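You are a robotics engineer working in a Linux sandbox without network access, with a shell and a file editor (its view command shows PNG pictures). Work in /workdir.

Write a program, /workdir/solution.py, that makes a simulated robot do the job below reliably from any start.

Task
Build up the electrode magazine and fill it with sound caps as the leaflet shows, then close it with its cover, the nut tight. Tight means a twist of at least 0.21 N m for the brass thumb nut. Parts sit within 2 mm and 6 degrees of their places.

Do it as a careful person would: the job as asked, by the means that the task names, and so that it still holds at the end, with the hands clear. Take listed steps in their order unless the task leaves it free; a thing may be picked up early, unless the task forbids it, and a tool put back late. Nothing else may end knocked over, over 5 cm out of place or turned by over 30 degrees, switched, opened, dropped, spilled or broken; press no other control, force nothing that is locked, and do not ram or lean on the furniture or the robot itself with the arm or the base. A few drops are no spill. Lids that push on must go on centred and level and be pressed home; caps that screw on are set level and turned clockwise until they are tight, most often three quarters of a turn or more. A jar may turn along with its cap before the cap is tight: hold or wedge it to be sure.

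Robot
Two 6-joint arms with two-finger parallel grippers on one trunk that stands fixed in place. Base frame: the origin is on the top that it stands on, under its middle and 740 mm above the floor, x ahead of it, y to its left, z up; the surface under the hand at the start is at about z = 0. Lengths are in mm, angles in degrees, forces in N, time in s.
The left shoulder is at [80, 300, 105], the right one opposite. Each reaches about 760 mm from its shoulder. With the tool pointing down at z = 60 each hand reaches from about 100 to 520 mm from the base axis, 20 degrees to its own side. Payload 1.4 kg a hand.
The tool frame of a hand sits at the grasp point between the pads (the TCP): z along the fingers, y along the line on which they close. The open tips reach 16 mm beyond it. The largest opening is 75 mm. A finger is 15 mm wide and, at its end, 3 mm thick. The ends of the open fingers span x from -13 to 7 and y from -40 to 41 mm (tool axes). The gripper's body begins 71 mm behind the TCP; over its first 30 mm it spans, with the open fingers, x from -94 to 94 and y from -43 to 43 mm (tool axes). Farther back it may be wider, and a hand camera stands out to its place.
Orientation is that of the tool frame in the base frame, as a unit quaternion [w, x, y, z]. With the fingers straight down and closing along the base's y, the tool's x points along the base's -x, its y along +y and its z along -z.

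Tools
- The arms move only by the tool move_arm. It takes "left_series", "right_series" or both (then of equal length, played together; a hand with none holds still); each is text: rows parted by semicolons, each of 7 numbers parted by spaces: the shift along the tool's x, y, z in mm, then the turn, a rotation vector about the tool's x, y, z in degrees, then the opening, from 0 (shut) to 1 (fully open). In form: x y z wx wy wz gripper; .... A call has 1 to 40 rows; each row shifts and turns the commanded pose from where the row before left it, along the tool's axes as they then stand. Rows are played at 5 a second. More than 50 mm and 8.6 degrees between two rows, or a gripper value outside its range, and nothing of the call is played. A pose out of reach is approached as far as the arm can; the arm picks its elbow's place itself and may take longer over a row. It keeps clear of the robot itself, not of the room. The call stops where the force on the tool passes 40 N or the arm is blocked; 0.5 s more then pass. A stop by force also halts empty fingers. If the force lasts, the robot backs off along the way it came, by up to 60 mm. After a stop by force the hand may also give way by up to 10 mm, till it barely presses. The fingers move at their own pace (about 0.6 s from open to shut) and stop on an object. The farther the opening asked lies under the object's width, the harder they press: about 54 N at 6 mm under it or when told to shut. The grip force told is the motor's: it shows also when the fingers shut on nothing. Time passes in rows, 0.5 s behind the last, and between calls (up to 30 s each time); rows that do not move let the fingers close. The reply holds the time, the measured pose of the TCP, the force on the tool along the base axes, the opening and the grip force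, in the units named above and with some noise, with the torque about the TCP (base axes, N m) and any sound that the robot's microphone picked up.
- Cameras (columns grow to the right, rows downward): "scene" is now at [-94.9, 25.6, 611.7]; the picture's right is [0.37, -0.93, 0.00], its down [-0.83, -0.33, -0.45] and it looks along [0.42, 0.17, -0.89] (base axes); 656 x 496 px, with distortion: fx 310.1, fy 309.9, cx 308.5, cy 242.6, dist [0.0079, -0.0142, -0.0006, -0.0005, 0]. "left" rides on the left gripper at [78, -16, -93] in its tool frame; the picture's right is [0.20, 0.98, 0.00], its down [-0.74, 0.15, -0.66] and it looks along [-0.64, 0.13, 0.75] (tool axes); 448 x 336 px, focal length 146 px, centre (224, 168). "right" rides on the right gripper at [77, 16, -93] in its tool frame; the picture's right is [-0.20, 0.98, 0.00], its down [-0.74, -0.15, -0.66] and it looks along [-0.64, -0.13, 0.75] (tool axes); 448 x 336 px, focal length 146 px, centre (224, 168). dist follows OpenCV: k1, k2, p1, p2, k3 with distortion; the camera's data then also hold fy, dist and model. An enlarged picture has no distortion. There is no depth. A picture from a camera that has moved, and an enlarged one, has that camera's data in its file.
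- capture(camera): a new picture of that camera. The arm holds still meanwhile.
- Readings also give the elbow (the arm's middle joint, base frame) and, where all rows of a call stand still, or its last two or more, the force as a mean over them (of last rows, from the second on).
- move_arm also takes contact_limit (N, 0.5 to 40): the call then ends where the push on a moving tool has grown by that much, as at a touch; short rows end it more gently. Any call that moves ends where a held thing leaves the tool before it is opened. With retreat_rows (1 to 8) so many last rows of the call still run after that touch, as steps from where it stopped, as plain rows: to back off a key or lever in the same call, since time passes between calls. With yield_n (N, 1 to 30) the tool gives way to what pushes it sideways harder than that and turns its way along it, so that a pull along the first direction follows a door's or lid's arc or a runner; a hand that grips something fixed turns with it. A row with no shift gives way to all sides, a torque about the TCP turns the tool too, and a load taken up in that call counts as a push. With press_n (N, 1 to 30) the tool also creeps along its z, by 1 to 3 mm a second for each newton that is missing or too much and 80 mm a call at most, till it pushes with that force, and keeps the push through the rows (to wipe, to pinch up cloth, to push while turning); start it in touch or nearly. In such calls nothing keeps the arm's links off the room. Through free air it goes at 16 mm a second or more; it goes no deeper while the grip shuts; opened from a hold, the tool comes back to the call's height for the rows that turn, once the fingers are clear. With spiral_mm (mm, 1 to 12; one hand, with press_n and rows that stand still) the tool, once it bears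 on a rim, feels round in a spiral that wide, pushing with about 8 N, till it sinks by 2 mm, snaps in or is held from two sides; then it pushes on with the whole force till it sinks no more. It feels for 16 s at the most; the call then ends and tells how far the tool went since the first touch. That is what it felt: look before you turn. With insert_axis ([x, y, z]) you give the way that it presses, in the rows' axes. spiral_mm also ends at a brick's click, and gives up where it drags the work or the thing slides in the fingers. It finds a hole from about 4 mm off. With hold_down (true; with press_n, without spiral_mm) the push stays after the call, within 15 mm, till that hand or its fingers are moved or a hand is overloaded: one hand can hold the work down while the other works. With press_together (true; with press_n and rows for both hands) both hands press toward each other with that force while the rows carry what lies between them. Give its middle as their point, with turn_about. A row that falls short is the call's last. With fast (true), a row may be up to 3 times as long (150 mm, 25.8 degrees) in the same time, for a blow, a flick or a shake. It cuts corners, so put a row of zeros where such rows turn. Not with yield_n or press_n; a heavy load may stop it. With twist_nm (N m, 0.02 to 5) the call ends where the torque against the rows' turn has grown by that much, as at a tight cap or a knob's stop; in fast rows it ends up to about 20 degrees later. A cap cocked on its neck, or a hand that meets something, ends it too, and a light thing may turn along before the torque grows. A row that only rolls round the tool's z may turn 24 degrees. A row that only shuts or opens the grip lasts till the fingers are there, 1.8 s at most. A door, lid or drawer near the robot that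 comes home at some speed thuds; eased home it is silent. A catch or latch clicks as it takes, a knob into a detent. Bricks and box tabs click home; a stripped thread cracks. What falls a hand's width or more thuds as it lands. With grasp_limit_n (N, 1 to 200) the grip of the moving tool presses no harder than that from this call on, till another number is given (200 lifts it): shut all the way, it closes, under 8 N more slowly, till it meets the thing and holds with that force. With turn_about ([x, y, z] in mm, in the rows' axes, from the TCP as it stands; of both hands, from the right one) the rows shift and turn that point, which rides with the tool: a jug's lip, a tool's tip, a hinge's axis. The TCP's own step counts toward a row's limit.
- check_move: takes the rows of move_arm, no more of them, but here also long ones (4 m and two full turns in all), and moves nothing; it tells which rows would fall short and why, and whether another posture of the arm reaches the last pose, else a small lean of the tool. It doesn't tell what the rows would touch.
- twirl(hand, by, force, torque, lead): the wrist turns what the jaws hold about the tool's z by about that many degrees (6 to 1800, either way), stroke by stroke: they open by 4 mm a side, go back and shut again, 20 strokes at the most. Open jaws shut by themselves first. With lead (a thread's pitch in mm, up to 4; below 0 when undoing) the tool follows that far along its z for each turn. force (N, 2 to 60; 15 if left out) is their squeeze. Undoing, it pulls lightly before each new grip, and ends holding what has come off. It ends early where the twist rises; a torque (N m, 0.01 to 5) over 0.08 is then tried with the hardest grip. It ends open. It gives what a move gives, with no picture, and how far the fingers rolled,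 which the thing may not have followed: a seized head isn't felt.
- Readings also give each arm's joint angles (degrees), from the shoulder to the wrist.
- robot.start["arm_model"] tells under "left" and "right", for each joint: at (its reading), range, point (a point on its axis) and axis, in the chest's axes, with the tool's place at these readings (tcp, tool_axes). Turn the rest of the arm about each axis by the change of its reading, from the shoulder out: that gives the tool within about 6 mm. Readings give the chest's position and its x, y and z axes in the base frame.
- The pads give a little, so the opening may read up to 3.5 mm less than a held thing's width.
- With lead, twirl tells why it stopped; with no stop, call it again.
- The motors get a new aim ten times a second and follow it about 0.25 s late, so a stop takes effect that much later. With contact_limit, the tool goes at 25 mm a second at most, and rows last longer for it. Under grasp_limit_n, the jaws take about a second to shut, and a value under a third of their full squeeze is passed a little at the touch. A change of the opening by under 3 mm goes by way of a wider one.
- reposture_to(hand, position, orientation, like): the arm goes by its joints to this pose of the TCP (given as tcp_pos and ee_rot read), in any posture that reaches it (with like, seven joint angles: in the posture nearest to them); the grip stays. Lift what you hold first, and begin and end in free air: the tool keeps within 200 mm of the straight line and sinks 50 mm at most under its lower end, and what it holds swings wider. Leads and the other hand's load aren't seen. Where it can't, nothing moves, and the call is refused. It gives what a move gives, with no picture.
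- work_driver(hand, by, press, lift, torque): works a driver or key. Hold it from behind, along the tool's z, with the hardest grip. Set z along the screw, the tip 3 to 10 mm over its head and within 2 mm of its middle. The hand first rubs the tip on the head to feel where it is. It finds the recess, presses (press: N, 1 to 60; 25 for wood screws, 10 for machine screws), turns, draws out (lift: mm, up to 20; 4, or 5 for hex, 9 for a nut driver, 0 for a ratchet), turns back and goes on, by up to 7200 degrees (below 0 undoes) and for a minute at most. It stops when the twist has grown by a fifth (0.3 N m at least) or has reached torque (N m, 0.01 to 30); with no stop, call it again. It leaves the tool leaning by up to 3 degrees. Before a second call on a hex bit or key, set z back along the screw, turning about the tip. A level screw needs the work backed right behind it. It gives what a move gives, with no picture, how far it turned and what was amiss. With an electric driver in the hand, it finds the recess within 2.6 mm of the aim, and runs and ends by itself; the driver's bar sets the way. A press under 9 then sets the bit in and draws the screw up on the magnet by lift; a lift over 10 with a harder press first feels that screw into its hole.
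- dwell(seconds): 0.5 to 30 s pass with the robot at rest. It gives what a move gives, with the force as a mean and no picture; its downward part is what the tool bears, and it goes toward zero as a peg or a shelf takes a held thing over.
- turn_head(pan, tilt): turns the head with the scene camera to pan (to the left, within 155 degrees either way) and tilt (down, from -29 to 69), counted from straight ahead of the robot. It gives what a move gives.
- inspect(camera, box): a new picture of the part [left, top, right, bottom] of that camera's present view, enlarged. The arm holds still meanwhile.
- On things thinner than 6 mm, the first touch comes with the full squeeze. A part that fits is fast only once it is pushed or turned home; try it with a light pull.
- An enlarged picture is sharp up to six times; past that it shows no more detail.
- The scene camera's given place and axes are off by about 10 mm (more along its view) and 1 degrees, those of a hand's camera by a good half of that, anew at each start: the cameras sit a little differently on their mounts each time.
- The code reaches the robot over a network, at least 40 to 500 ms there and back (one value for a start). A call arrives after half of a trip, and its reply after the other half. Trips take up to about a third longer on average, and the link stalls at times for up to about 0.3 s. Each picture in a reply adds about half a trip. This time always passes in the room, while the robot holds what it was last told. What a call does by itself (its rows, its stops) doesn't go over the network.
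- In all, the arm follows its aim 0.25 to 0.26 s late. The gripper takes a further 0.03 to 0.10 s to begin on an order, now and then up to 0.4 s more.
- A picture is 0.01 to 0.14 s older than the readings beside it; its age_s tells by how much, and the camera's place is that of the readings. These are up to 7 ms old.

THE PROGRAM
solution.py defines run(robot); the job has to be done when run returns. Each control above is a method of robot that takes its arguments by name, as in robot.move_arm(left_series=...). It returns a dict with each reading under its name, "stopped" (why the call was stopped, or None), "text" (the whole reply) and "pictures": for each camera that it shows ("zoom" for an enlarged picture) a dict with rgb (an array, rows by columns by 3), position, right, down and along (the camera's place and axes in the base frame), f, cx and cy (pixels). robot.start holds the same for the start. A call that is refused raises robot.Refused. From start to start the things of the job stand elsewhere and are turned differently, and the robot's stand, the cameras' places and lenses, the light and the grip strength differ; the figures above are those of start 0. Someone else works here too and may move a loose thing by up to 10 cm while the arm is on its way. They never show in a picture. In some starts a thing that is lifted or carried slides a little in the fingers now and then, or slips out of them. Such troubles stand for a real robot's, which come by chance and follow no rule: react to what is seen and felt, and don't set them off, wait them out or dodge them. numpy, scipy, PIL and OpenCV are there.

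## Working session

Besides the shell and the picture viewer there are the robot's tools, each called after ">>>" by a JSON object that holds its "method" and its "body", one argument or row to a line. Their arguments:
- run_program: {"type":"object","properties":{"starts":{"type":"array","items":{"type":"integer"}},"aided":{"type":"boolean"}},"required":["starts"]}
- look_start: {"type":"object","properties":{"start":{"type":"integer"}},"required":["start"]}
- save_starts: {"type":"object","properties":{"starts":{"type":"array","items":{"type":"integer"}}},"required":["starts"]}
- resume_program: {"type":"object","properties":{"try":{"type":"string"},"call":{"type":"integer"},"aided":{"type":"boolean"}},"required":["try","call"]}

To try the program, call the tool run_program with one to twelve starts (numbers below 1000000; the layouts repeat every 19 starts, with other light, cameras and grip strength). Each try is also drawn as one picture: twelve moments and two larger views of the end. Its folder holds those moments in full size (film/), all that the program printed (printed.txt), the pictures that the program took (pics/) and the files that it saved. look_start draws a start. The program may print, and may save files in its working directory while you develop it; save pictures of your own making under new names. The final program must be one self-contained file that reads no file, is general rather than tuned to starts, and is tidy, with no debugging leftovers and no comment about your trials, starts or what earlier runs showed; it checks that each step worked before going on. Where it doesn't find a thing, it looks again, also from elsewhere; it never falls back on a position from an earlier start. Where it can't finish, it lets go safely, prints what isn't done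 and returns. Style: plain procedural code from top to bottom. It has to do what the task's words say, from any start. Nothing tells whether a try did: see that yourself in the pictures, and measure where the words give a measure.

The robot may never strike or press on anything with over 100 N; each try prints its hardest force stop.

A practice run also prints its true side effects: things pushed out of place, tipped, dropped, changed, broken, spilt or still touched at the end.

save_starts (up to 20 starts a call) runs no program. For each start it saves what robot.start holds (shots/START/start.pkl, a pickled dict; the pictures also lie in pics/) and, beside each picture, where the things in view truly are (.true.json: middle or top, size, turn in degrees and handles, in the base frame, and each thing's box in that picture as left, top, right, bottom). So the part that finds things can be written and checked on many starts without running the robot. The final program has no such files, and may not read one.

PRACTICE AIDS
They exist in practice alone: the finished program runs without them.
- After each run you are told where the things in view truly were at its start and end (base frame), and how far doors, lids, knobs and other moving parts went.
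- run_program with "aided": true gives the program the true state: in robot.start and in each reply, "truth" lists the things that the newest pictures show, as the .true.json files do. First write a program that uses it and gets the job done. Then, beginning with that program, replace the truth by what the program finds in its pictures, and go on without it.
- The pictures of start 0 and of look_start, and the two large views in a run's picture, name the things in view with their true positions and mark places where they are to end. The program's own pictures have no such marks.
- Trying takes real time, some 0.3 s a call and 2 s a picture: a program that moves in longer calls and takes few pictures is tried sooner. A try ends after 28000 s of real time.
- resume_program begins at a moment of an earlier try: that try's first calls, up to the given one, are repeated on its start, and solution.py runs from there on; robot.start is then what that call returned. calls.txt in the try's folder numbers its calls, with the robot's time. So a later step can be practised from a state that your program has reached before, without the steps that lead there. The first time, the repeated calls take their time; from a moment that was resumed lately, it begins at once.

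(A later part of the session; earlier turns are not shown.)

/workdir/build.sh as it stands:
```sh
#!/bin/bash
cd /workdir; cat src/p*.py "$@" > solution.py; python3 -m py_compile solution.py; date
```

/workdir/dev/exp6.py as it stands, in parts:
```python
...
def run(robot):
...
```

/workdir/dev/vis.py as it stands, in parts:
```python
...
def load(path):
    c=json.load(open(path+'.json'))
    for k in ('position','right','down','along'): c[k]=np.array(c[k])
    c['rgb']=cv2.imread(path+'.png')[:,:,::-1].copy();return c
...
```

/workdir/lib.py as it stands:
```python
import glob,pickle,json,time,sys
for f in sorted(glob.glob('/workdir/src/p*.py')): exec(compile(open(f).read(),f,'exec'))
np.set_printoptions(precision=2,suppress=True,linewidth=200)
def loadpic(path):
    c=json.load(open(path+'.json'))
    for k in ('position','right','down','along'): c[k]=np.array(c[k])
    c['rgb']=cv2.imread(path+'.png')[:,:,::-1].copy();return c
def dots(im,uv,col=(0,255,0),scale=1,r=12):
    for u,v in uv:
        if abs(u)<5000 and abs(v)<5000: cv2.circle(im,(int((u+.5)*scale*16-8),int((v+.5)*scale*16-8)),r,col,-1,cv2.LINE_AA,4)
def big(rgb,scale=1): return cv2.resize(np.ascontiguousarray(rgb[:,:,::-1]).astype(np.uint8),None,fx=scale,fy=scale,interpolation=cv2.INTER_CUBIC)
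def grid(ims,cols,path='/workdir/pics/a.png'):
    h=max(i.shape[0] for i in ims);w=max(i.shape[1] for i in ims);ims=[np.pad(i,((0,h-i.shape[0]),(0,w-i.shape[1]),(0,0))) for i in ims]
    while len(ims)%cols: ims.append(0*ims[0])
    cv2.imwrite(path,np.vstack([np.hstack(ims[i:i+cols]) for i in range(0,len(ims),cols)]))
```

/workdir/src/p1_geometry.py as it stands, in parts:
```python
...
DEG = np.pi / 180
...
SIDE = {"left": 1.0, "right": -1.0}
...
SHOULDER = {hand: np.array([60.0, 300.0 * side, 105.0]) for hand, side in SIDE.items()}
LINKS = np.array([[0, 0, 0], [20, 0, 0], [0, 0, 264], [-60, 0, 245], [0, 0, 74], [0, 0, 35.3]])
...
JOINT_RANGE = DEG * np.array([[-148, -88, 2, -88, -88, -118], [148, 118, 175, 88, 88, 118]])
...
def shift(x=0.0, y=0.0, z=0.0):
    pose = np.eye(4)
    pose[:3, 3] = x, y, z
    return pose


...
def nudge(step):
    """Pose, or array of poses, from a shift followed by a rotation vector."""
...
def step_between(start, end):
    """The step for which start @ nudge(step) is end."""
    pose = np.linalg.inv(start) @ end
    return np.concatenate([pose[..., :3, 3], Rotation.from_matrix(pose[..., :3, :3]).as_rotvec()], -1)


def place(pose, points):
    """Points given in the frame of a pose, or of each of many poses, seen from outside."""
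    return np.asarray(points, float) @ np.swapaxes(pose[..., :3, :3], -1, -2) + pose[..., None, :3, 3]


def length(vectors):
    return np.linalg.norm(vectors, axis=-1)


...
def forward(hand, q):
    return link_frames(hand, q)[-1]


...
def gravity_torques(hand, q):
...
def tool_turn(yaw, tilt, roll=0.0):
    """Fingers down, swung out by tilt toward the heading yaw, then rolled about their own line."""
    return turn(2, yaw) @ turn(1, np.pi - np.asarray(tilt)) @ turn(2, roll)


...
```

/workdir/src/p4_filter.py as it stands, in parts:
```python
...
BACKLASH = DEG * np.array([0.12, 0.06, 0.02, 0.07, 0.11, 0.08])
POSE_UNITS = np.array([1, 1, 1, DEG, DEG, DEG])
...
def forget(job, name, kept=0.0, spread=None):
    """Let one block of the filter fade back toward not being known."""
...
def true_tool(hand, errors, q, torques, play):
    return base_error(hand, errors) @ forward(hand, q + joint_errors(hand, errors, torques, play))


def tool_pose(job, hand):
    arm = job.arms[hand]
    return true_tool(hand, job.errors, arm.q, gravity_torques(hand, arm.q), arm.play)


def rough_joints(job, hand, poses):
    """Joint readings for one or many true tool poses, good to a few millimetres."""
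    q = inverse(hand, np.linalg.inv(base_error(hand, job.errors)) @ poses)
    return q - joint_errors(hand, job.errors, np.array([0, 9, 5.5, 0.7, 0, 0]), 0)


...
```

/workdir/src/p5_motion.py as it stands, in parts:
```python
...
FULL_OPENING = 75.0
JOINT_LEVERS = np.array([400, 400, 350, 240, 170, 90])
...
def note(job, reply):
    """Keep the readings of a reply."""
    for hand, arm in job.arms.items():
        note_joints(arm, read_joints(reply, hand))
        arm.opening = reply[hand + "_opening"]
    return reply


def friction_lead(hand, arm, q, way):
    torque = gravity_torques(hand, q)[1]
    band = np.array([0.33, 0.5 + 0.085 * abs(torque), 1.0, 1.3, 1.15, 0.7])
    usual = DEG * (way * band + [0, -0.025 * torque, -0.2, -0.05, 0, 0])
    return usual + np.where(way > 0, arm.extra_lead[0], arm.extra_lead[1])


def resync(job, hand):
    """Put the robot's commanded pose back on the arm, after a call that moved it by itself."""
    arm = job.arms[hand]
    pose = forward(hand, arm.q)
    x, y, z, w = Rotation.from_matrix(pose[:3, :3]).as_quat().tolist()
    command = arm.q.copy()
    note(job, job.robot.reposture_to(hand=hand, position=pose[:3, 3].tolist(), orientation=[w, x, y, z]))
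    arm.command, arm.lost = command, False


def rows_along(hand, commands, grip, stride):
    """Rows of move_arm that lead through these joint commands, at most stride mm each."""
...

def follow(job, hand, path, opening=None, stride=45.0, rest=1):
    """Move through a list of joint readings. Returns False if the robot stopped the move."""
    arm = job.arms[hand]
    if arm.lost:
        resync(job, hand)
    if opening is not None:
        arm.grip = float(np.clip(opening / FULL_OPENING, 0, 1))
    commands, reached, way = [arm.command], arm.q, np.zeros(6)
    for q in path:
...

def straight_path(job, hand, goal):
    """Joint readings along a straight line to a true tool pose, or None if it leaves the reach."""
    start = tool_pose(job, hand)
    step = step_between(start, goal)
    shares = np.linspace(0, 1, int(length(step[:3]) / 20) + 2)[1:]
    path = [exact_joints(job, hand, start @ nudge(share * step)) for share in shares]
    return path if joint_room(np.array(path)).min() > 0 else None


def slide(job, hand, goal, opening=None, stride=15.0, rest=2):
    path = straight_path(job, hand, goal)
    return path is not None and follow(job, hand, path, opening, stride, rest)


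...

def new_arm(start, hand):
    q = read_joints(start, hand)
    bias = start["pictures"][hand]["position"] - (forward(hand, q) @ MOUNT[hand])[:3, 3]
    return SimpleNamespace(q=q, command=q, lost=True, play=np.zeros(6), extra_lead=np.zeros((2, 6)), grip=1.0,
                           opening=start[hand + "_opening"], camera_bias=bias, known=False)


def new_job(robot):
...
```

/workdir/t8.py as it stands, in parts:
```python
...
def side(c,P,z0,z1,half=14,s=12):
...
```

>>> {"method": "run_program", "body": {
  "starts": [1,7],
  "aided": true
}}

```text
start 1: the program ran to its end; ended at 199 s after 115 calls; force stops 0; side effects: none; picture: runs/011_start1/film.png
truly, at the start (base frame, mm): black cap carrier middle [241.0, 49.0, 13.0], turned -177.0 degrees; red end stop middle [394.0, -143.0, 11.0], turned -99.0 degrees; domed copper cap middle [117.0, -147.0, 11.0], turned 77.0 degrees; domed copper cap middle [474.0, -221.0, 11.0], turned -20.0 degrees; pointed silver cap middle [207.0, -603.0, 12.0], turned 123.0 degrees; domed copper cap middle [344.0, -595.0, 11.0], turned -139.0 degrees; pointed silver cap middle [299.0, -588.0, 12.0], turned -36.0 degrees; domed copper cap middle [436.0, -306.0, 11.0], turned -40.0 degrees; domed copper cap middle [425.0, -208.0, 11.0], turned 25.0 degrees; pointed silver cap middle [184.0, -303.0, 8.0], turned -168.0 degrees; domed copper cap middle [413.0, -258.0, 11.0], turned 64.0 degrees; clear magazine cover middle [317.0, 264.0, 8.0], turned 127.0 degrees; brass thumb nut middle [150.0, -258.0, 9.0], turned -6.0 degrees; burnt welding cap middle [299.0, -353.0, 14.0], turned -90.0 degrees; blue cap tray middle [275.0, -425.0, 5.0], turned -90.0 degrees; burnt welding cap middle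 [251.0, -449.0, 14.0], turned -90.0 degrees
truly, at the end (base frame, mm): black cap carrier middle [241.0, 49.0, 13.0], turned -177.0 degrees; red end stop middle [394.0, -143.0, 11.0], turned -99.0 degrees; domed copper cap middle [117.0, -147.0, 11.0], turned 77.0 degrees; domed copper cap middle [474.0, -221.0, 11.0], turned -20.0 degrees; pointed silver cap middle [207.0, -603.0, 12.0], turned 123.0 degrees; domed copper cap middle [344.0, -595.0, 11.0], turned -139.0 degrees; pointed silver cap middle [196.0, -455.0, 16.0], turned 17.0 degrees; pointed silver cap middle [299.0, -588.0, 12.0], turned -36.0 degrees; domed copper cap middle [436.0, -306.0, 11.0], turned -40.0 degrees; domed copper cap middle [425.0, -208.0, 11.0], turned 25.0 degrees; pointed silver cap middle [184.0, -303.0, 8.0], turned -168.0 degrees; domed copper cap middle [413.0, -258.0, 11.0], turned 64.0 degrees; clear magazine cover middle [317.0, 264.0, 8.0], turned 127.0 degrees; brass thumb nut middle [150.0, -258.0, 9.0], turned -6.0 degrees; burnt welding cap middle [299.0, -353.0, 14.0], turned -90.0 degrees; blue cap tray middle [275.0, -425.0, 5.0], turned -90.0 degrees

start 7: the program ran to its end; ended at 152 s after 106 calls; force stops 0; side effects: none; picture: runs/011_start7/film.png
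truly, at the start (base frame, mm): black cap carrier middle [113.0, 148.0, 13.0], turned -132.0 degrees; red end stop middle [555.0, -108.0, 11.0], turned 39.0 degrees; domed copper cap middle [266.0, -342.0, 11.0], turned -19.0 degrees; domed copper cap middle [498.0, -92.0, 11.0], turned 132.0 degrees; pointed silver cap middle [646.0, -167.0, 12.0], turned -129.0 degrees; domed copper cap middle [707.0, -422.0, 11.0], turned -85.0 degrees; pointed silver cap middle [457.0, -266.0, 12.0], turned 30.0 degrees; pointed silver cap middle [287.0, -65.0, 12.0], turned -29.0 degrees; domed copper cap middle [231.0, -148.0, 11.0], turned 153.0 degrees; domed copper cap middle [536.0, -382.0, 15.0], turned 49.0 degrees; pointed silver cap middle [623.0, -349.0, 16.0], turned -13.0 degrees; domed copper cap middle [363.0, -300.0, 11.0], turned 100.0 degrees; clear magazine cover middle [360.0, 109.0, 8.0], turned 4.0 degrees; brass thumb nut middle [520.0, -5.0, 9.0], turned -154.0 degrees; burnt welding cap middle [532.0, -250.0, 14.0], turned -45.0 degrees; blue cap tray middle [566.0, -318.0, 5.0], turned -45.0 degrees
truly, at the end (base frame, mm): black cap carrier middle [113.0, 148.0, 13.0], turned -132.0 degrees; red end stop middle [555.0, -108.0, 11.0], turned 39.0 degrees; domed copper cap middle [266.0, -342.0, 11.0], turned -19.0 degrees; domed copper cap middle [498.0, -92.0, 11.0], turned 132.0 degrees; pointed silver cap middle [646.0, -167.0, 12.0], turned -129.0 degrees; domed copper cap middle [707.0, -422.0, 11.0], turned -85.0 degrees; pointed silver cap middle [457.0, -266.0, 12.0], turned 30.0 degrees; pointed silver cap middle [287.0, -65.0, 12.0], turned -29.0 degrees; domed copper cap middle [231.0, -148.0, 11.0], turned 153.0 degrees; domed copper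 cap middle [536.0, -382.0, 15.0], turned 49.0 degrees; pointed silver cap middle [623.0, -349.0, 16.0], turned -13.0 degrees; domed copper cap middle [363.0, -300.0, 11.0], turned 100.0 degrees; clear magazine cover middle [360.0, 109.0, 8.0], turned 4.0 degrees; brass thumb nut middle [520.0, -5.0, 9.0], turned -154.0 degrees; burnt welding cap middle [532.0, -250.0, 14.0], turned -45.0 degrees; blue cap tray middle [566.0, -318.0, 5.0], turned -45.0 degrees
```

```bash
cd /workdir
python3 - <<'E'
exec(open('/workdir/lib.py').read())
np.set_printoptions(precision=1)
for s in (1,7):
    L=pickle.load(open(f'runs/011_start{s}/log.pkl','rb'))
    for k in range(0,len(L),4):
        print(L[k][0],' | '.join(' '.join('(%.1f %.1f %.1f)'%tuple(e) for e in l[3]) for l in L[k:k+4]))
    print(L[-1][4].round(2).tolist())
E
```

```text
10 (-0.3 -0.3 -0.8) | (0.4 -0.6 1.0) (0.5 -0.4 -0.1) | (0.1 0.6 -0.4) | (1.1 0.9 -0.0)
10 (0.1 -0.6 -0.0) | (-0.3 -0.4 -0.8) | (1.5 -1.0 1.5) (0.3 0.4 0.7) | (-0.8 -1.3 -0.1)
10 (-0.7 -0.9 0.0) | (-0.9 0.6 0.4) (0.7 0.4 -0.7) (1.1 0.2 -0.1) (0.6 0.1 0.1) | (-2.4 0.8 -2.3) (0.9 -0.6 -0.2) (-1.5 0.7 0.3) (1.1 0.8 1.2) (0.6 0.2 0.2) | (-0.5 0.4 0.6)
30 (-0.4 -0.9 -0.5) | (0.2 0.7 1.1) (-0.3 0.1 -0.4) | (-0.8 0.7 -0.3) (0.5 -0.9 0.2) (0.0 0.2 -0.1) | (0.8 0.1 -0.2)
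30 (-2.1 0.8 -1.5) | (-0.0 -1.5 0.1) (1.1 -0.9 0.8) (-0.6 0.0 -1.5) (-1.5 -1.2 -1.1) (0.8 -0.8 1.2) | (0.5 -0.4 -0.4) | (-0.6 -0.3 1.2)
30 (0.1 1.0 -0.0) | (0.8 0.6 0.7) (1.2 0.6 1.4) (-0.9 0.3 -2.1) (-0.3 0.4 -0.8) | (0.8 0.4 1.8) (0.9 0.4 1.8) (0.2 -0.1 -0.3) | (-1.1 -1.1 -0.5)
48 (-3.1 -1.5 -2.6) | (-0.6 -0.5 -0.6) (-0.2 0.8 0.4) (-0.3 -0.3 0.4) | (-0.5 -2.6 -0.6) (-0.3 -2.4 -0.7) (-0.7 -2.0 -0.9) (-0.6 -1.5 0.5) (0.1 -0.7 -0.1) | (4.8 -0.8 7.4)
48 (1.1 0.3 -1.9) | (-0.7 2.2 -3.9) (1.5 0.9 1.2) (0.4 1.4 -0.2) (-0.8 0.6 -1.3) (-0.9 -0.1 -1.5) | (-0.3 1.2 -2.5) (1.0 0.9 0.2) (-0.2 0.6 0.0) | (0.9 1.3 3.9)
48 (-0.7 -0.3 -2.3) | (-0.8 0.7 -2.6) (1.2 0.3 1.6) (2.0 0.3 3.0) (0.9 0.8 0.1) (0.4 -0.0 2.6) | (-1.4 -0.8 -3.8) (-0.4 -0.4 -2.1) (-0.5 0.2 -0.6) | (1.7 -0.6 5.7)
0 (1.8 1.5 -2.6) | (-1.2 -1.7 -2.5) (1.7 0.5 3.5) (0.6 -0.7 -2.1) (-1.2 -0.9 1.1) (1.5 0.8 0.2) | (-0.9 -0.1 0.1) (-0.7 -0.4 -0.3) (-1.1 -0.3 0.1) (1.3 0.6 1.4) (-2.8 -1.0 -1.6) | (0.3 -0.1 -0.2)
0 (-1.3 0.8 0.7) | (-0.4 0.0 0.6) | (1.0 1.5 1.3) (-0.8 0.5 0.3) (0.4 0.6 -0.2) (-0.3 -0.4 -0.2) | (0.9 0.2 0.2)
0 (-0.2 -0.8 -0.4) | (-1.5 1.7 -0.1) (0.9 0.2 0.1) (-0.1 -1.0 -0.7) (0.6 -0.2 -0.0) | (1.0 0.2 0.1) (0.5 -0.1 0.4) | (-0.4 -0.5 -0.9)
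[[-0.03, 0.3, -0.4, -0.16, 0.07, 0.0], [0.06, 0.01, -0.24, 0.5, 0.2, -0.01]]
10 (-1.5 1.3 0.2) | (-0.7 -0.8 0.1) (-0.4 0.2 -0.0) | (2.4 0.5 1.1) (1.9 1.1 -0.0) (-0.2 -0.6 -0.2) | (-0.4 -0.1 0.8)
10 (0.6 -1.0 -1.0) | (-0.1 -0.1 0.5) | (-0.3 -0.6 -0.2) | (0.1 0.4 -0.6)
10 (-0.5 -1.0 -0.1) | (-0.2 0.2 -0.1) | (0.9 0.4 -0.4) (0.1 -0.0 -0.4) | (1.4 -0.0 0.6)
30 (-0.0 0.2 0.6) | (-2.6 0.2 -1.0) (1.3 0.3 1.6) (0.8 -0.5 0.6) (1.0 0.3 0.6) (0.4 -0.7 0.4) | (0.6 0.3 0.3) (1.6 0.6 -0.9) (-0.3 0.6 -1.1) | (-2.7 0.4 -2.2)
30 (1.5 0.0 0.7) | (-2.1 0.1 -1.2) (-0.9 -0.3 -0.9) (0.6 -0.4 1.8) (0.1 0.3 0.3) | (1.6 -0.3 0.5) (0.3 -0.2 0.2) | (-1.1 0.1 -2.1)
30 (-0.8 0.4 -0.7) | (-0.2 1.1 -1.2) (0.4 1.1 1.6) (-0.8 0.3 -0.7) (0.1 -0.6 1.0) | (0.2 -0.6 1.1) | (-0.8 -0.2 1.5)
48 (-3.7 4.7 5.1) | (1.7 2.9 8.9) (0.3 0.3 -6.8) (0.5 0.1 0.3) | (-0.2 -1.4 -1.4) (0.1 -2.5 2.7) (0.7 -1.5 1.7) (1.4 -0.9 1.4) (-0.0 0.8 -3.8) | (0.3 -0.7 -0.6)
48 (-1.7 -1.4 -2.4) | (-2.3 3.3 5.9) (-0.7 2.3 5.0) (0.2 1.7 4.6) (0.6 1.6 4.3) (-3.9 -4.0 -11.0) | (-0.3 0.6 -4.3) (-0.3 -0.7 -0.5) (1.1 1.3 -0.1) (-2.3 -2.7 -2.1) (2.7 -0.7 4.2) | (-0.7 0.4 -5.3)
48 (1.2 -2.0 1.9) | (-1.2 -0.6 -1.9) (0.6 -0.8 0.6) (0.6 -0.3 0.7) | (-2.2 -0.2 -4.3) (-0.8 0.2 -0.3) (0.5 0.6 -0.0) (0.4 -0.5 0.8) | (-0.1 0.8 -0.0)
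0 (-0.4 0.5 -1.3) | (0.2 -0.2 -1.2) | (0.4 -0.3 -0.2) | (-0.0 0.3 -1.1)
0 (0.0 0.5 0.4) | (0.5 0.5 -1.4) (-0.0 0.8 1.3) (0.4 0.2 0.5) | (-0.1 1.3 -0.8) (0.2 0.3 0.6) | (-0.5 -0.4 -1.3)
0 (0.6 -0.2 -0.3) | (0.5 -1.0 -0.1) (-0.9 0.7 -1.0) (-0.5 0.2 -0.7) | (0.1 -0.8 -0.5) (-0.8 -0.2 -1.2) (1.7 -0.7 1.0) (0.9 -0.6 0.9) (1.6 -0.4 0.3) | (-1.1 0.4 1.5)
[[-0.06, -0.24, 0.36, -0.23, -0.21, -0.12], [0.06, -0.46, 0.33, 0.13, 0.32, 0.07]]
```

```bash
cd /workdir; python3 - <<'E'
s=open('src/p5_motion.py').read()
a=s.index('def friction_lead');b=s.index('def resync')
s=s[:a]+'''def friction_lead(hand, arm, q, way):
    """How far the commands must lead the joints that move this way; 0 rests a joint."""
    torque = gravity_torques(hand, q)[1]
    band = np.array([0.33, 0.5 + 0.085 * abs(torque), 1.0, 1.3, 1.15, 0.7])
    usual = DEG * (way * band + [0, -0.025 * torque, -0.2, -0.05, 0, 0])
    return usual + ((1 + way) * arm.extra_lead[0] + (1 - way) * arm.extra_lead[1]) / 2


'''+s[b:]
a=s.index('def follow');b=s.index('def straight_path')
s=s[:a]+'''def follow(job, hand, path, opening=None, stride=45.0, rest=1, learn=False):
    """Move through a list of joint readings. Returns False if the robot stopped the move."""
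    arm = job.arms[hand]
    if arm.lost:
        resync(job, hand)
    if opening is not None:
        arm.grip = float(np.clip(opening / FULL_OPENING, 0, 1))
    commands, reached, way, travel = [arm.command], arm.q, np.zeros(6), 0.0
    for q in path:
        distances = np.abs(q - reached) * JOINT_LEVERS
        q = np.where(distances > 0.35, q, reached)
        way = np.where(q == reached, way, np.sign(q - reached))
        lead = friction_lead(hand, arm, q, way)
        commands += [np.clip(reached + lead, *JOINT_RANGE), np.clip(q + lead, *JOINT_RANGE)]
        reached, travel = q, travel + distances.max()
    rows = rows_along(hand, commands[:2], arm.grip, 45.0) + rows_along(hand, commands[1:], arm.grip, stride) if path else []
    rows += [f"0 0 0 0 0 0 {arm.grip:.4f}"] * rest
    for first in range(0, len(rows), 40):
        if note(job, job.robot.move_arm(**{hand + "_series": ";".join(rows[first:first + 40])}))["stopped"]:
            arm.lost = True
            return False
    forget(job, (hand, "wobble"), 0.95 * np.exp(-travel / 200))
    arm.command = commands[-1]
    arm.lost = np.abs(arm.command - arm.q).max() > 8 * DEG
    if len(path) > 1:
        arm.play = np.where(way == 0, arm.play, way)
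    if learn:
        short = np.clip(reached - arm.q, -0.6 * DEG, 0.6 * DEG)
        arm.extra_lead = np.clip(arm.extra_lead + 0.4 * short * [way > 0, way < 0], -0.9 * DEG, 0.9 * DEG)
    return True


'''+s[b:]
a=s.index('def slide');b=s.index('def new_arm')
s=s[:a]+'''def slide(job, hand, goal, opening=None, stride=15.0, rest=2, learn=True):
    path = straight_path(job, hand, goal)
    return path is not None and follow(job, hand, path, opening, stride, rest, learn)


def small_turns(job, hand, point, target):
    """Turns of the shoulder and two wrist joints that bring a point of the tool to a target."""
    arm = job.arms[hand]
    torques, q, play = gravity_torques(hand, arm.q), arm.q.copy(), arm.play.copy()
    play[1] = 1
    for _ in range(3):
        trials = q + 1e-4 * np.vstack([np.zeros(6), np.eye(6)[[1, 3, 4]]])
        spots = place(true_tool(hand, job.errors, trials, torques, play), [point])[:, 0]
        slopes = (spots[1:] - spots[0]).T / 1e-4
        q[[1, 3, 4]] += np.linalg.solve(slopes.T @ slopes + 15 ** 2 * np.eye(3), slopes.T @ (target - spots[0]))
    return q - arm.q, length(slopes[:2].T)


def aim(job, hand, point, target, tolerance=0.45, tries=5):
    """Turn the wrist until lowering the shoulder alone would carry a point of the tool to a target.

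    The wrist stops far more evenly than the heavy joints do, if it always comes from the same side.
    """
    arm = job.arms[hand]
    for attempt in range(tries + 1):
        turns, levers = small_turns(job, hand, point, target)
        misses = np.abs(turns[[3, 4]]) * levers[1:]
        if length(misses) < tolerance or attempt == tries:
            return length(misses)
        moving = np.zeros(6)
        moving[[3, 4]] = misses > 0.6 * tolerance
        goal = arm.q + moving * (turns + BACKLASH * (1 - arm.play))
        back = np.minimum(arm.q, goal - 0.8 * DEG * moving)
        if not follow(job, hand, [back] * 2 + [goal], rest=3, learn=True, pause=2 * np.any(back < arm.q)):
            return np.inf


def lower(job, hand, point, height, stride=5.0):
    """Bring a point of the tool to a height by the shoulder alone; returns how far above it stays."""
    arm = job.arms[hand]
    spot = place(tool_pose(job, hand), [point])[0]
    reach = length((spot - SHOULDER[hand])[:2]) - LINKS[1, 0]
    turn_by = (spot[2] - height) / reach
    turn_by += BACKLASH[1] * (np.sign(turn_by) - arm.play[1])
    follow(job, hand, [arm.q + turn_by * np.eye(6)[1]], stride=stride, rest=1)
    return place(tool_pose(job, hand), [point])[0, 2] - height


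'''+s[b:]
s=s.replace('''        back = np.minimum(arm.q, goal - 0.8 * DEG * moving)
        if not follow(job, hand, [back] * 2 + [goal], rest=3, learn=True, pause=2 * np.any(back < arm.q)):
            return np.inf
''','''        back = goal - 0.9 * DEG * moving
        if np.any(back < arm.q - 0.3 * DEG):
            follow(job, hand, [np.where(back < arm.q - 0.3 * DEG, np.minimum(back, arm.q - 0.8 * DEG), arm.q)], rest=0)
        if not follow(job, hand, [np.where(moving > 0, goal, arm.q)], rest=3, learn=True):
            return np.inf
''')
open('src/p5_motion.py','w').write(s)
E
cat > dev/exp6.py <<'E'
import pickle
def run(robot):
    job=new_job(robot);log=[];rng=np.random.default_rng(0)
    h='right' if robot.start['head pan, tilt'][0]<0 else 'left';s=SIDE[h];pt=[0,0,22.]
    for p,yaw,tilt in (([340,280*s,75],-10*s,10),([480,200*s,75],-20*s,30),([600,260*s,75],-10*s,44),([300,150*s,75],20*s,0)):
        G=shift(*p)@tool_turn(yaw*DEG,tilt*DEG)
        for k in range(3):
            follow(job,h,[rough_joints(job,h,shift(-30,20,35)@G@nudge(np.r_[0,0,0,rng.normal(0,.08,3)]))],rest=0)
            slide(job,h,G);tg=place(G,[pt])[0];E=[place(tool_pose(job,h),[pt])[0]-tg];tg=tg+np.r_[rng.normal(0,1.5,2),-7]
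            for it in range(5):
                m=aim(job,h,pt,tg,tries=1);t,l=small_turns(job,h,pt,tg);E.append(np.r_[t[[3,4]]*l[1:],m])
                if m<.45: break
            z=lower(job,h,pt,tg[2]);t,l=small_turns(job,h,pt,tg);E.append(np.r_[t[[3,4]]*l[1:],z])
            log.append((tilt,np.array(E),np.degrees(job.arms[h].extra_lead)))
    pickle.dump(log,open('log.pkl','wb'))
E
./build.sh dev/exp6.py
```

```text
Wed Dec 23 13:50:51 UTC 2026
```

>>> {"method": "run_program", "body": {
  "starts": [1,7],
  "aided": true
}}

```text
start 1: the program ran to its end; ended at 216 s after 130 calls; force stops 0; side effects: none; picture: runs/012_start1/film.png
truly, at the start (base frame, mm): black cap carrier middle [241.0, 49.0, 13.0], turned -177.0 degrees; red end stop middle [394.0, -143.0, 11.0], turned -99.0 degrees; domed copper cap middle [117.0, -147.0, 11.0], turned 77.0 degrees; domed copper cap middle [474.0, -221.0, 11.0], turned -20.0 degrees; pointed silver cap middle [207.0, -603.0, 12.0], turned 123.0 degrees; domed copper cap middle [344.0, -595.0, 11.0], turned -139.0 degrees; pointed silver cap middle [299.0, -588.0, 12.0], turned -36.0 degrees; domed copper cap middle [436.0, -306.0, 11.0], turned -40.0 degrees; domed copper cap middle [425.0, -208.0, 11.0], turned 25.0 degrees; pointed silver cap middle [184.0, -303.0, 8.0], turned -168.0 degrees; domed copper cap middle [413.0, -258.0, 11.0], turned 64.0 degrees; clear magazine cover middle [317.0, 264.0, 8.0], turned 127.0 degrees; brass thumb nut middle [150.0, -258.0, 9.0], turned -6.0 degrees; burnt welding cap middle [299.0, -353.0, 14.0], turned -90.0 degrees; blue cap tray middle [275.0, -425.0, 5.0], turned -90.0 degrees; burnt welding cap middle [251.0, -449.0, 14.0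], turned -90.0 degrees
truly, at the end (base frame, mm): black cap carrier middle [241.0, 49.0, 13.0], turned -177.0 degrees; red end stop middle [394.0, -143.0, 11.0], turned -99.0 degrees; domed copper cap middle [117.0, -147.0, 11.0], turned 77.0 degrees; domed copper cap middle [474.0, -221.0, 11.0], turned -20.0 degrees; pointed silver cap middle [207.0, -603.0, 12.0], turned 123.0 degrees; domed copper cap middle [344.0, -595.0, 11.0], turned -139.0 degrees; pointed silver cap middle [196.0, -455.0, 16.0], turned 17.0 degrees; pointed silver cap middle [299.0, -588.0, 12.0], turned -36.0 degrees; domed copper cap middle [436.0, -306.0, 11.0], turned -40.0 degrees; domed copper cap middle [425.0, -208.0, 11.0], turned 25.0 degrees; pointed silver cap middle [184.0, -303.0, 8.0], turned -168.0 degrees; domed copper cap middle [413.0, -258.0, 11.0], turned 64.0 degrees; clear magazine cover middle [317.0, 264.0, 8.0], turned 127.0 degrees; brass thumb nut middle [150.0, -258.0, 9.0], turned -6.0 degrees; burnt welding cap middle [299.0, -353.0, 14.0], turned -90.0 degrees; blue cap tray middle [275.0, -425.0, 5.0], turned -90.0 degrees

start 7: the program ran to its end; ended at 146 s after 107 calls; force stops 0; side effects: none; picture: runs/012_start7/film.png
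truly, at the start (base frame, mm): black cap carrier middle [113.0, 148.0, 13.0], turned -132.0 degrees; red end stop middle [555.0, -108.0, 11.0], turned 39.0 degrees; domed copper cap middle [266.0, -342.0, 11.0], turned -19.0 degrees; domed copper cap middle [498.0, -92.0, 11.0], turned 132.0 degrees; pointed silver cap middle [646.0, -167.0, 12.0], turned -129.0 degrees; domed copper cap middle [707.0, -422.0, 11.0], turned -85.0 degrees; pointed silver cap middle [457.0, -266.0, 12.0], turned 30.0 degrees; pointed silver cap middle [287.0, -65.0, 12.0], turned -29.0 degrees; domed copper cap middle [231.0, -148.0, 11.0], turned 153.0 degrees; domed copper cap middle [536.0, -382.0, 15.0], turned 49.0 degrees; pointed silver cap middle [623.0, -349.0, 16.0], turned -13.0 degrees; domed copper cap middle [363.0, -300.0, 11.0], turned 100.0 degrees; clear magazine cover middle [360.0, 109.0, 8.0], turned 4.0 degrees; brass thumb nut middle [520.0, -5.0, 9.0], turned -154.0 degrees; burnt welding cap middle [532.0, -250.0, 14.0], turned -45.0 degrees; blue cap tray middle [566.0, -318.0, 5.0], turned -45.0 degrees
truly, at the end (base frame, mm): black cap carrier middle [113.0, 148.0, 13.0], turned -132.0 degrees; red end stop middle [555.0, -108.0, 11.0], turned 39.0 degrees; domed copper cap middle [266.0, -342.0, 11.0], turned -19.0 degrees; domed copper cap middle [498.0, -92.0, 11.0], turned 132.0 degrees; pointed silver cap middle [646.0, -167.0, 12.0], turned -129.0 degrees; domed copper cap middle [707.0, -422.0, 11.0], turned -85.0 degrees; pointed silver cap middle [457.0, -266.0, 12.0], turned 30.0 degrees; pointed silver cap middle [287.0, -65.0, 12.0], turned -29.0 degrees; domed copper cap middle [231.0, -148.0, 11.0], turned 153.0 degrees; domed copper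 cap middle [536.0, -382.0, 15.0], turned 49.0 degrees; pointed silver cap middle [623.0, -349.0, 16.0], turned -13.0 degrees; domed copper cap middle [363.0, -300.0, 11.0], turned 100.0 degrees; clear magazine cover middle [360.0, 109.0, 8.0], turned 4.0 degrees; brass thumb nut middle [520.0, -5.0, 9.0], turned -154.0 degrees; burnt welding cap middle [532.0, -250.0, 14.0], turned -45.0 degrees; blue cap tray middle [566.0, -318.0, 5.0], turned -45.0 degrees
```

```bash
cd /workdir; python3 - <<'E'
exec(open('/workdir/lib.py').read())
for s in (1,7):
    L=pickle.load(open(f'runs/012_start{s}/log.pkl','rb'))
    for l in L: print(l[0],' '.join('(%.1f %.1f %.1f)'%tuple(e) for e in l[1]))
    print(L[-1][2].round(2).tolist())
E
```

```text
10 (0.1 -0.6 0.6) (1.4 0.2 1.4) (0.5 0.4 0.7) (0.2 0.1 0.3) (-0.0 0.1 -0.9)
10 (-0.0 -1.0 0.2) (-0.8 0.5 0.9) (-1.1 0.5 1.2) (0.9 -0.4 1.0) (0.6 0.3 0.7) (1.1 0.3 1.1) (0.7 0.3 1.9)
10 (-0.4 -0.3 0.2) (-2.3 -0.4 2.4) (2.5 0.8 2.6) (-1.9 -0.2 1.9) (0.6 -0.0 0.6) (-0.7 0.0 0.7) (-0.8 0.0 0.4)
30 (-0.9 0.7 0.0) (2.2 0.2 2.2) (-1.2 0.2 1.2) (1.3 0.2 1.3) (-1.2 0.3 1.2) (1.0 0.6 1.2) (1.0 1.0 1.1)
30 (-1.3 0.5 1.0) (1.9 -0.1 1.9) (0.3 -0.1 0.3) (0.1 -0.1 -0.1)
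30 (-0.3 0.3 0.2) (-0.6 -0.1 0.6) (-0.3 -0.1 0.3) (-0.7 -0.1 -1.1)
44 (-1.5 -0.6 -1.2) (2.5 0.3 2.5) (-0.7 0.2 0.8) (-2.2 0.7 2.3) (-0.9 0.1 0.9) (1.8 0.1 1.8) (1.5 0.1 3.8)
44 (-1.0 -0.2 2.3) (2.5 -1.0 2.7) (0.2 0.7 0.7) (0.2 0.7 0.7) (0.2 0.7 0.7) (0.2 0.4 0.4) (-0.2 0.4 -2.3)
44 (-1.0 -1.3 -2.7) (-0.4 -0.3 0.5) (-1.0 0.4 1.1) (0.7 -0.3 0.8) (0.0 -0.3 0.3) (-0.4 -0.3 0.9)
0 (-0.9 0.8 -0.4) (-1.1 0.4 1.2) (-2.9 -0.4 3.0) (-1.4 -0.3 1.5) (-0.2 0.4 0.4) (0.1 0.4 -2.1)
0 (-3.3 2.3 -2.5) (-0.5 0.6 0.8) (1.3 0.2 1.3) (-0.3 0.5 0.6) (0.5 -0.1 0.5) (0.7 -0.1 0.7) (0.9 -0.1 1.3)
0 (1.1 1.1 0.0) (-2.1 0.2 2.1) (0.1 0.2 0.2) (-0.1 0.2 -1.4)
[[0.0, 0.38, -0.22, -0.36, -0.03, 0.05], [-0.08, 0.0, -0.49, -0.03, 0.13, -0.16]]
10 (-1.6 1.5 0.3) (-0.5 -1.5 1.5) (-0.1 0.3 0.3) (-0.1 0.3 0.6)
10 (0.1 0.7 1.3) (0.1 0.1 0.1) (0.1 0.1 0.7)
10 (0.9 -0.5 0.1) (0.1 0.2 0.2) (0.1 0.2 0.4)
30 (-2.1 -0.1 -2.6) (-0.8 -0.6 1.0) (0.9 -0.6 1.1) (0.8 0.1 0.8) (0.4 0.1 0.4) (0.2 0.1 0.6)
30 (-0.7 -0.4 -0.6) (0.6 -0.4 0.7) (-0.6 0.6 0.8) (0.9 1.0 1.3) (0.3 0.7 0.7) (0.5 -0.4 0.6) (0.1 -0.4 1.4)
30 (0.3 0.1 -0.4) (0.2 -0.0 0.2) (0.3 -0.0 0.4)
44 (0.1 0.8 9.6) (-2.1 0.2 2.1) (-0.9 0.2 0.9) (-0.5 0.2 0.6) (-0.5 0.1 0.5) (0.0 0.1 0.1) (0.0 -1.1 11.3)
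44 (-0.5 -1.2 2.5) (-0.2 -0.5 0.5) (0.0 -0.8 0.8) (0.1 -0.2 0.2) (0.7 -0.9 8.8)
44 (-0.8 0.1 -0.6) (-0.6 0.2 0.6) (-0.4 0.2 0.5) (-0.0 0.2 0.2) (-0.0 0.2 7.8)
0 (1.6 -1.1 -1.0) (-1.9 -0.1 1.9) (0.5 -0.2 0.5) (-0.9 -0.2 0.9) (1.1 -0.2 1.2) (-0.9 -0.2 1.0) (-0.3 -0.4 0.1)
0 (3.0 -3.0 -0.2) (2.0 -0.1 2.0) (0.0 -0.1 0.1) (0.5 -0.1 -1.1)
0 (1.3 -0.2 0.3) (-0.5 0.2 0.5) (-0.6 0.2 0.7) (-0.5 0.2 0.6) (0.3 0.2 0.4) (1.0 0.2 0.7)
[[0.08, 0.16, 0.02, -0.2, -0.14, 0.07], [0.02, 0.0, -0.1, -0.05, 0.14, 0.12]]
```

```bash
cd /workdir; cat > dev/exp7.py <<'E'
import pickle
def run(robot):
    job=new_job(robot);log=[];h='right';arm=job.arms[h]
    G=shift(380,-280,90)@tool_turn(10*DEG,15*DEG)
    follow(job,h,[rough_joints(job,h,G)],rest=3);q0=arm.q.copy();c0=q0+friction_lead(h,arm,q0,np.zeros(6))
    def cmd(cs,tag,rest):
        rows=[]
        for c in cs:
            rows+=[" ".join(f"{v:.4f}" for v in (*step_between(forward(h,arm.command),forward(h,c))/POSE_UNITS,1))];arm.command=c
        r=note(job,robot.move_arm(right_series=";".join(rows+["0 0 0 0 0 0 1"]*rest)));log.append((tag,np.degrees(arm.command-c0),np.degrees(arm.q-q0),r['time_s']))
    e=np.eye(6)*DEG
    mode=robot.start['head pan, tilt'][0]<0
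    cmd([c0],'mid',1)
    if mode:
        for k in range(8): cmd([c0-2.3*e[3]],'back',1);cmd([c0+1.8*e[3]],'fast',3)
        for k in range(8): cmd([c0-2.3*e[3]],'back',1);cmd([c0+a*e[3] for a in (0,.9,1.4,1.65,1.8)],'slow',2)
    else:
        for k in range(8): cmd([c0-2.3*e[3]]*2+[c0+3.0*e[3]]*2+[c0],'pulse',0)
        for k in range(3):
            for s in (1,-1):
                for j in range(4): cmd([c0+(arm.q-q0)*[0,0,0,1,0,0]+s*2.6*e[3],c0+(arm.q-q0)*[0,0,0,1,0,0]],'kick',0)
    pickle.dump(log,open('log.pkl','wb'))
E
./build.sh dev/exp7.py
```

```text
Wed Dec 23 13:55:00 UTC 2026
```

>>> {"method": "run_program", "body": {
  "starts": [1,10],
  "aided": true
}}

```text
start 1: the program ran to its end; ended at 57 s after 35 calls; force stops 0; side effects: none; picture: runs/013_start1/film.png
truly, at the start (base frame, mm): black cap carrier middle [241.0, 49.0, 13.0], turned -177.0 degrees; red end stop middle [394.0, -143.0, 11.0], turned -99.0 degrees; domed copper cap middle [117.0, -147.0, 11.0], turned 77.0 degrees; domed copper cap middle [474.0, -221.0, 11.0], turned -20.0 degrees; pointed silver cap middle [207.0, -603.0, 12.0], turned 123.0 degrees; domed copper cap middle [344.0, -595.0, 11.0], turned -139.0 degrees; pointed silver cap middle [299.0, -588.0, 12.0], turned -36.0 degrees; domed copper cap middle [436.0, -306.0, 11.0], turned -40.0 degrees; domed copper cap middle [425.0, -208.0, 11.0], turned 25.0 degrees; pointed silver cap middle [184.0, -303.0, 8.0], turned -168.0 degrees; domed copper cap middle [413.0, -258.0, 11.0], turned 64.0 degrees; clear magazine cover middle [317.0, 264.0, 8.0], turned 127.0 degrees; brass thumb nut middle [150.0, -258.0, 9.0], turned -6.0 degrees; burnt welding cap middle [299.0, -353.0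, 14.0], turned -90.0 degrees; blue cap tray middle [275.0, -425.0, 5.0], turned -90.0 degrees; burnt welding cap middle [251.0, -449.0, 14.0], turned -90.0 degrees
truly, at the end (base frame, mm): black cap carrier middle [241.0, 49.0, 13.0], turned -177.0 degrees; red end stop middle [394.0, -143.0, 11.0], turned -99.0 degrees; domed copper cap middle [117.0, -147.0, 11.0], turned 77.0 degrees; domed copper cap middle [474.0, -221.0, 11.0], turned -20.0 degrees; pointed silver cap middle [207.0, -603.0, 12.0], turned 123.0 degrees; domed copper cap middle [436.0, -306.0, 11.0], turned -40.0 degrees; domed copper cap middle [425.0, -208.0, 11.0], turned 25.0 degrees; pointed silver cap middle [184.0, -303.0, 8.0], turned -168.0 degrees; domed copper cap middle [413.0, -258.0, 11.0], turned 64.0 degrees; clear magazine cover middle [317.0, 264.0, 8.0], turned 127.0 degrees; brass thumb nut middle [150.0, -258.0, 9.0], turned -6.0 degrees; burnt welding cap middle [299.0, -353.0, 14.0], turned -90.0 degrees; blue cap tray middle [275.0, -425.0, 5.0], turned -90.0 degrees; vacuum flask middle [740.0, 310.0, 127.0], turned -90.0 degrees; leaflet middle [713.0, -131.0, 133.0], turned -89.0 degrees; flask cup middle [740.0, 310.0, 232.0], turned -90.0 degrees

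start 10: the program ran to its end; ended at 46 s after 35 calls; force stops 0; side effects: none; picture: runs/013_start10/film.png
truly, at the start (base frame, mm): black cap carrier middle [357.0, 370.0, 13.0], turned 37.0 degrees; red end stop middle [378.0, 5.0, 11.0], turned 167.0 degrees; domed copper cap middle [72.0, -151.0, 11.0], turned -85.0 degrees; domed copper cap middle [438.0, 43.0, 11.0], turned 116.0 degrees; pointed silver cap middle [232.0, 259.0, 12.0], turned -140.0 degrees; domed copper cap middle [204.0, -129.0, 15.0], turned 172.0 degrees; pointed silver cap middle [296.0, 277.0, 12.0], turned 94.0 degrees; pointed silver cap middle [332.0, 27.0, 12.0], turned 15.0 degrees; domed copper cap middle [554.0, 99.0, 11.0], turned -92.0 degrees; domed copper cap middle [401.0, -120.0, 11.0], turned -8.0 degrees; pointed silver cap middle [192.0, 42.0, 16.0], turned 130.0 degrees; domed copper cap middle [484.0, 71.0, 11.0], turned -91.0 degrees; clear magazine cover middle [745.0, 452.0, 8.0], turned 20.0 degrees; brass thumb nut middle [495.0, 234.0, 9.0], turned -174.0 degrees; hand brush middle [297.0, -524.0, 39.0], turned -57.0 degrees; burnt welding cap middle [280.0, -2.0, 14.0], turned -135.0 degrees
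truly, at the end (base frame, mm): black cap carrier middle [357.0, 370.0, 13.0], turned 37.0 degrees; red end stop middle [378.0, 5.0, 11.0], turned 167.0 degrees; domed copper cap middle [72.0, -151.0, 11.0], turned -85.0 degrees; domed copper cap middle [438.0, 43.0, 11.0], turned 116.0 degrees; pointed silver cap middle [232.0, 259.0, 12.0], turned -140.0 degrees; domed copper cap middle [204.0, -129.0, 15.0], turned 172.0 degrees; pointed silver cap middle [296.0, 277.0, 12.0], turned 94.0 degrees; pointed silver cap middle [332.0, 27.0, 12.0], turned 15.0 degrees; domed copper cap middle [554.0, 99.0, 11.0], turned -92.0 degrees; domed copper cap middle [401.0, -120.0, 11.0], turned -8.0 degrees; pointed silver cap middle [192.0, 42.0, 16.0], turned 130.0 degrees; domed copper cap middle [484.0, 71.0, 11.0], turned -91.0 degrees; clear magazine cover middle [745.0, 452.0, 8.0], turned 20.0 degrees; brass thumb nut middle [495.0, 234.0, 9.0], turned -174.0 degrees; hand brush middle [297.0, -524.0, 39.0], turned -57.0 degrees; burnt welding cap middle [280.0, -2.0, 14.0], turned -135.0 degrees
```

```bash
cd /workdir; python3 - <<'E'
exec(open('/workdir/lib.py').read())
for s in (1,10):
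    L=pickle.load(open(f'runs/013_start{s}/log.pkl','rb'))
    for l in L: print(l[0],'%.2f'%l[1][3],l[2],l[3])
E
```

```text
mid 0.00 [0.02 0.1  0.03 0.03 0.19 0.1 ] 5.0
back -2.30 [-0.03  0.1  -0.01 -0.71  0.21  0.1 ] 6.2
fast 1.80 [-0.13  0.09 -0.02  0.08  0.11  0.1 ] 7.9
back -2.30 [-0.02  0.16 -0.01 -0.85  0.21  0.1 ] 9.2
fast 1.80 [-0.12  0.11 -0.01 -0.12  0.11  0.1 ] 10.8
back -2.30 [ 0.    0.08  0.03 -1.06  0.2   0.1 ] 12.1
fast 1.80 [-0.1   0.1  -0.01  0.49  0.1   0.1 ] 13.7
back -2.30 [-0.03  0.12 -0.02 -0.94  0.12  0.09] 15.0
fast 1.80 [-0.03  0.1  -0.01  0.29  0.21  0.1 ] 16.6
back -2.30 [-0.04  0.06 -0.02 -1.08  0.22  0.1 ] 17.9
fast 1.80 [-0.07  0.08 -0.04  0.28  0.14  0.09] 19.5
back -2.30 [-0.02  0.08  0.01 -1.08  0.21  0.1 ] 20.8
fast 1.80 [ 0.05  0.1  -0.02  0.58  0.17  0.11] 22.4
back -2.30 [-0.12  0.08 -0.07 -0.66  0.11  0.1 ] 23.9
fast 1.80 [ 0.01  0.11 -0.07  0.42  0.09  0.1 ] 25.6
back -2.30 [ 0.06  0.07 -0.09 -0.87  0.22  0.09] 26.8
fast 1.80 [ 0.02  0.09 -0.06  0.57  0.19  0.1 ] 28.5
back -2.30 [-0.14  0.08 -0.07 -0.93  0.12  0.09] 29.8
slow 1.80 [-0.03  0.04 -0.07  0.2   0.12  0.1 ] 32.0
back -2.30 [ 0.08  0.05 -0.08 -0.52  0.21  0.1 ] 33.3
slow 1.80 [-0.11  0.05 -0.09  0.37  0.1   0.1 ] 35.6
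back -2.30 [ 0.04  0.06 -0.1  -0.75  0.18  0.1 ] 36.8
slow 1.80 [-0.15  0.03 -0.09  0.28  0.07  0.11] 39.1
back -2.30 [-0.02  0.03 -0.08 -1.11  0.21  0.1 ] 40.4
slow 1.80 [-0.2   0.02 -0.09  0.1   0.1   0.  ] 42.6
back -2.30 [-0.02  0.01 -0.07 -0.98  0.21  0.1 ] 43.9
slow 1.80 [ 0.02  0.   -0.09  0.31  0.19  0.1 ] 46.1
back -2.30 [ 0.07  0.02 -0.08 -0.9   0.22  0.1 ] 47.4
slow 1.80 [-0.1   0.02 -0.06  0.52  0.1   0.1 ] 49.6
back -2.30 [ 0.07  0.05 -0.06 -0.8   0.21  0.1 ] 50.9
slow 1.80 [ 0.1   0.02 -0.08  0.2   0.2   0.1 ] 53.1
back -2.30 [-0.04  0.02 -0.05 -0.76  0.22  0.09] 54.4
slow 1.80 [-0.21  0.   -0.07  0.33  0.11  0.1 ] 56.7
mid 0.00 [-0.1   0.02  0.02  0.07  0.1   0.1 ] 4.2
pulse 0.00 [-0.18  0.08  0.01  0.82  0.09  0.1 ] 6.0
pulse 0.00 [-0.16  0.09 -0.02  0.79  0.18  0.11] 7.7
pulse 0.00 [-0.08  0.1  -0.03  0.87  0.19  0.1 ] 9.4
pulse 0.00 [-0.13  0.1  -0.1   1.1   0.11  0.1 ] 11.2
pulse 0.00 [-0.17  0.09 -0.11  1.1   0.08  0.1 ] 12.9
pulse 0.00 [-0.15  0.06 -0.09  1.04  0.08  0.11] 14.7
pulse 0.00 [-0.12  0.08 -0.11  1.    0.11  0.1 ] 16.5
pulse 0.00 [-0.1   0.06 -0.11  0.92  0.1   0.1 ] 18.2
kick 0.92 [-0.02  0.07 -0.12  1.01  0.16  0.11] 19.4
kick 1.01 [-0.07  0.07 -0.13  1.09  0.19  0.1 ] 20.5
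kick 1.09 [-0.03  0.05 -0.09  1.25  0.16  0.11] 21.7
kick 1.25 [-0.07  0.06 -0.1   1.34  0.18  0.11] 22.9
kick 1.34 [-0.07  0.07 -0.13  1.19  0.19  0.1 ] 24.0
kick 1.19 [-0.05  0.06 -0.11  1.12  0.17  0.11] 25.1
kick 1.12 [-0.04  0.06 -0.12  0.91  0.17  0.11] 26.3
kick 0.91 [-0.05  0.08 -0.13  0.69  0.17  0.11] 27.5
kick 0.69 [-0.04  0.06 -0.09  0.74  0.17  0.11] 28.6
kick 0.74 [ 0.01  0.06 -0.09  0.74  0.2   0.1 ] 29.8
kick 0.74 [-0.08  0.04 -0.14  0.92  0.19  0.1 ] 30.9
kick 0.92 [-0.08  0.   -0.11  0.99  0.19  0.1 ] 32.0
kick 0.99 [-0.04  0.04 -0.11  0.64  0.17  0.11] 33.2
kick 0.64 [-0.06 -0.04 -0.1   0.33  0.18  0.11] 34.5
kick 0.33 [-0.04 -0.03 -0.11  0.22  0.17  0.11] 35.6
kick 0.22 [-0.07 -0.   -0.1   0.    0.08  0.1 ] 36.8
kick 0.00 [-0.04  0.01 -0.1   0.1   0.17  0.11] 37.9
kick 0.10 [-0.04 -0.02 -0.08  0.14  0.17  0.11] 39.1
kick 0.14 [-0.14 -0.01 -0.08  0.22  0.12  0.1 ] 40.2
kick 0.22 [ 0.04 -0.02 -0.09  0.43  0.18  0.11] 41.4
kick 0.43 [-0.06 -0.04 -0.07  0.15  0.08  0.11] 42.6
kick 0.15 [-0.07 -0.04 -0.08  0.05  0.08  0.11] 43.7
kick 0.05 [-0.06 -0.01 -0.1  -0.19  0.08  0.11] 44.9
kick -0.19 [-0.06 -0.02 -0.1  -0.28  0.08  0.11] 46.0
```

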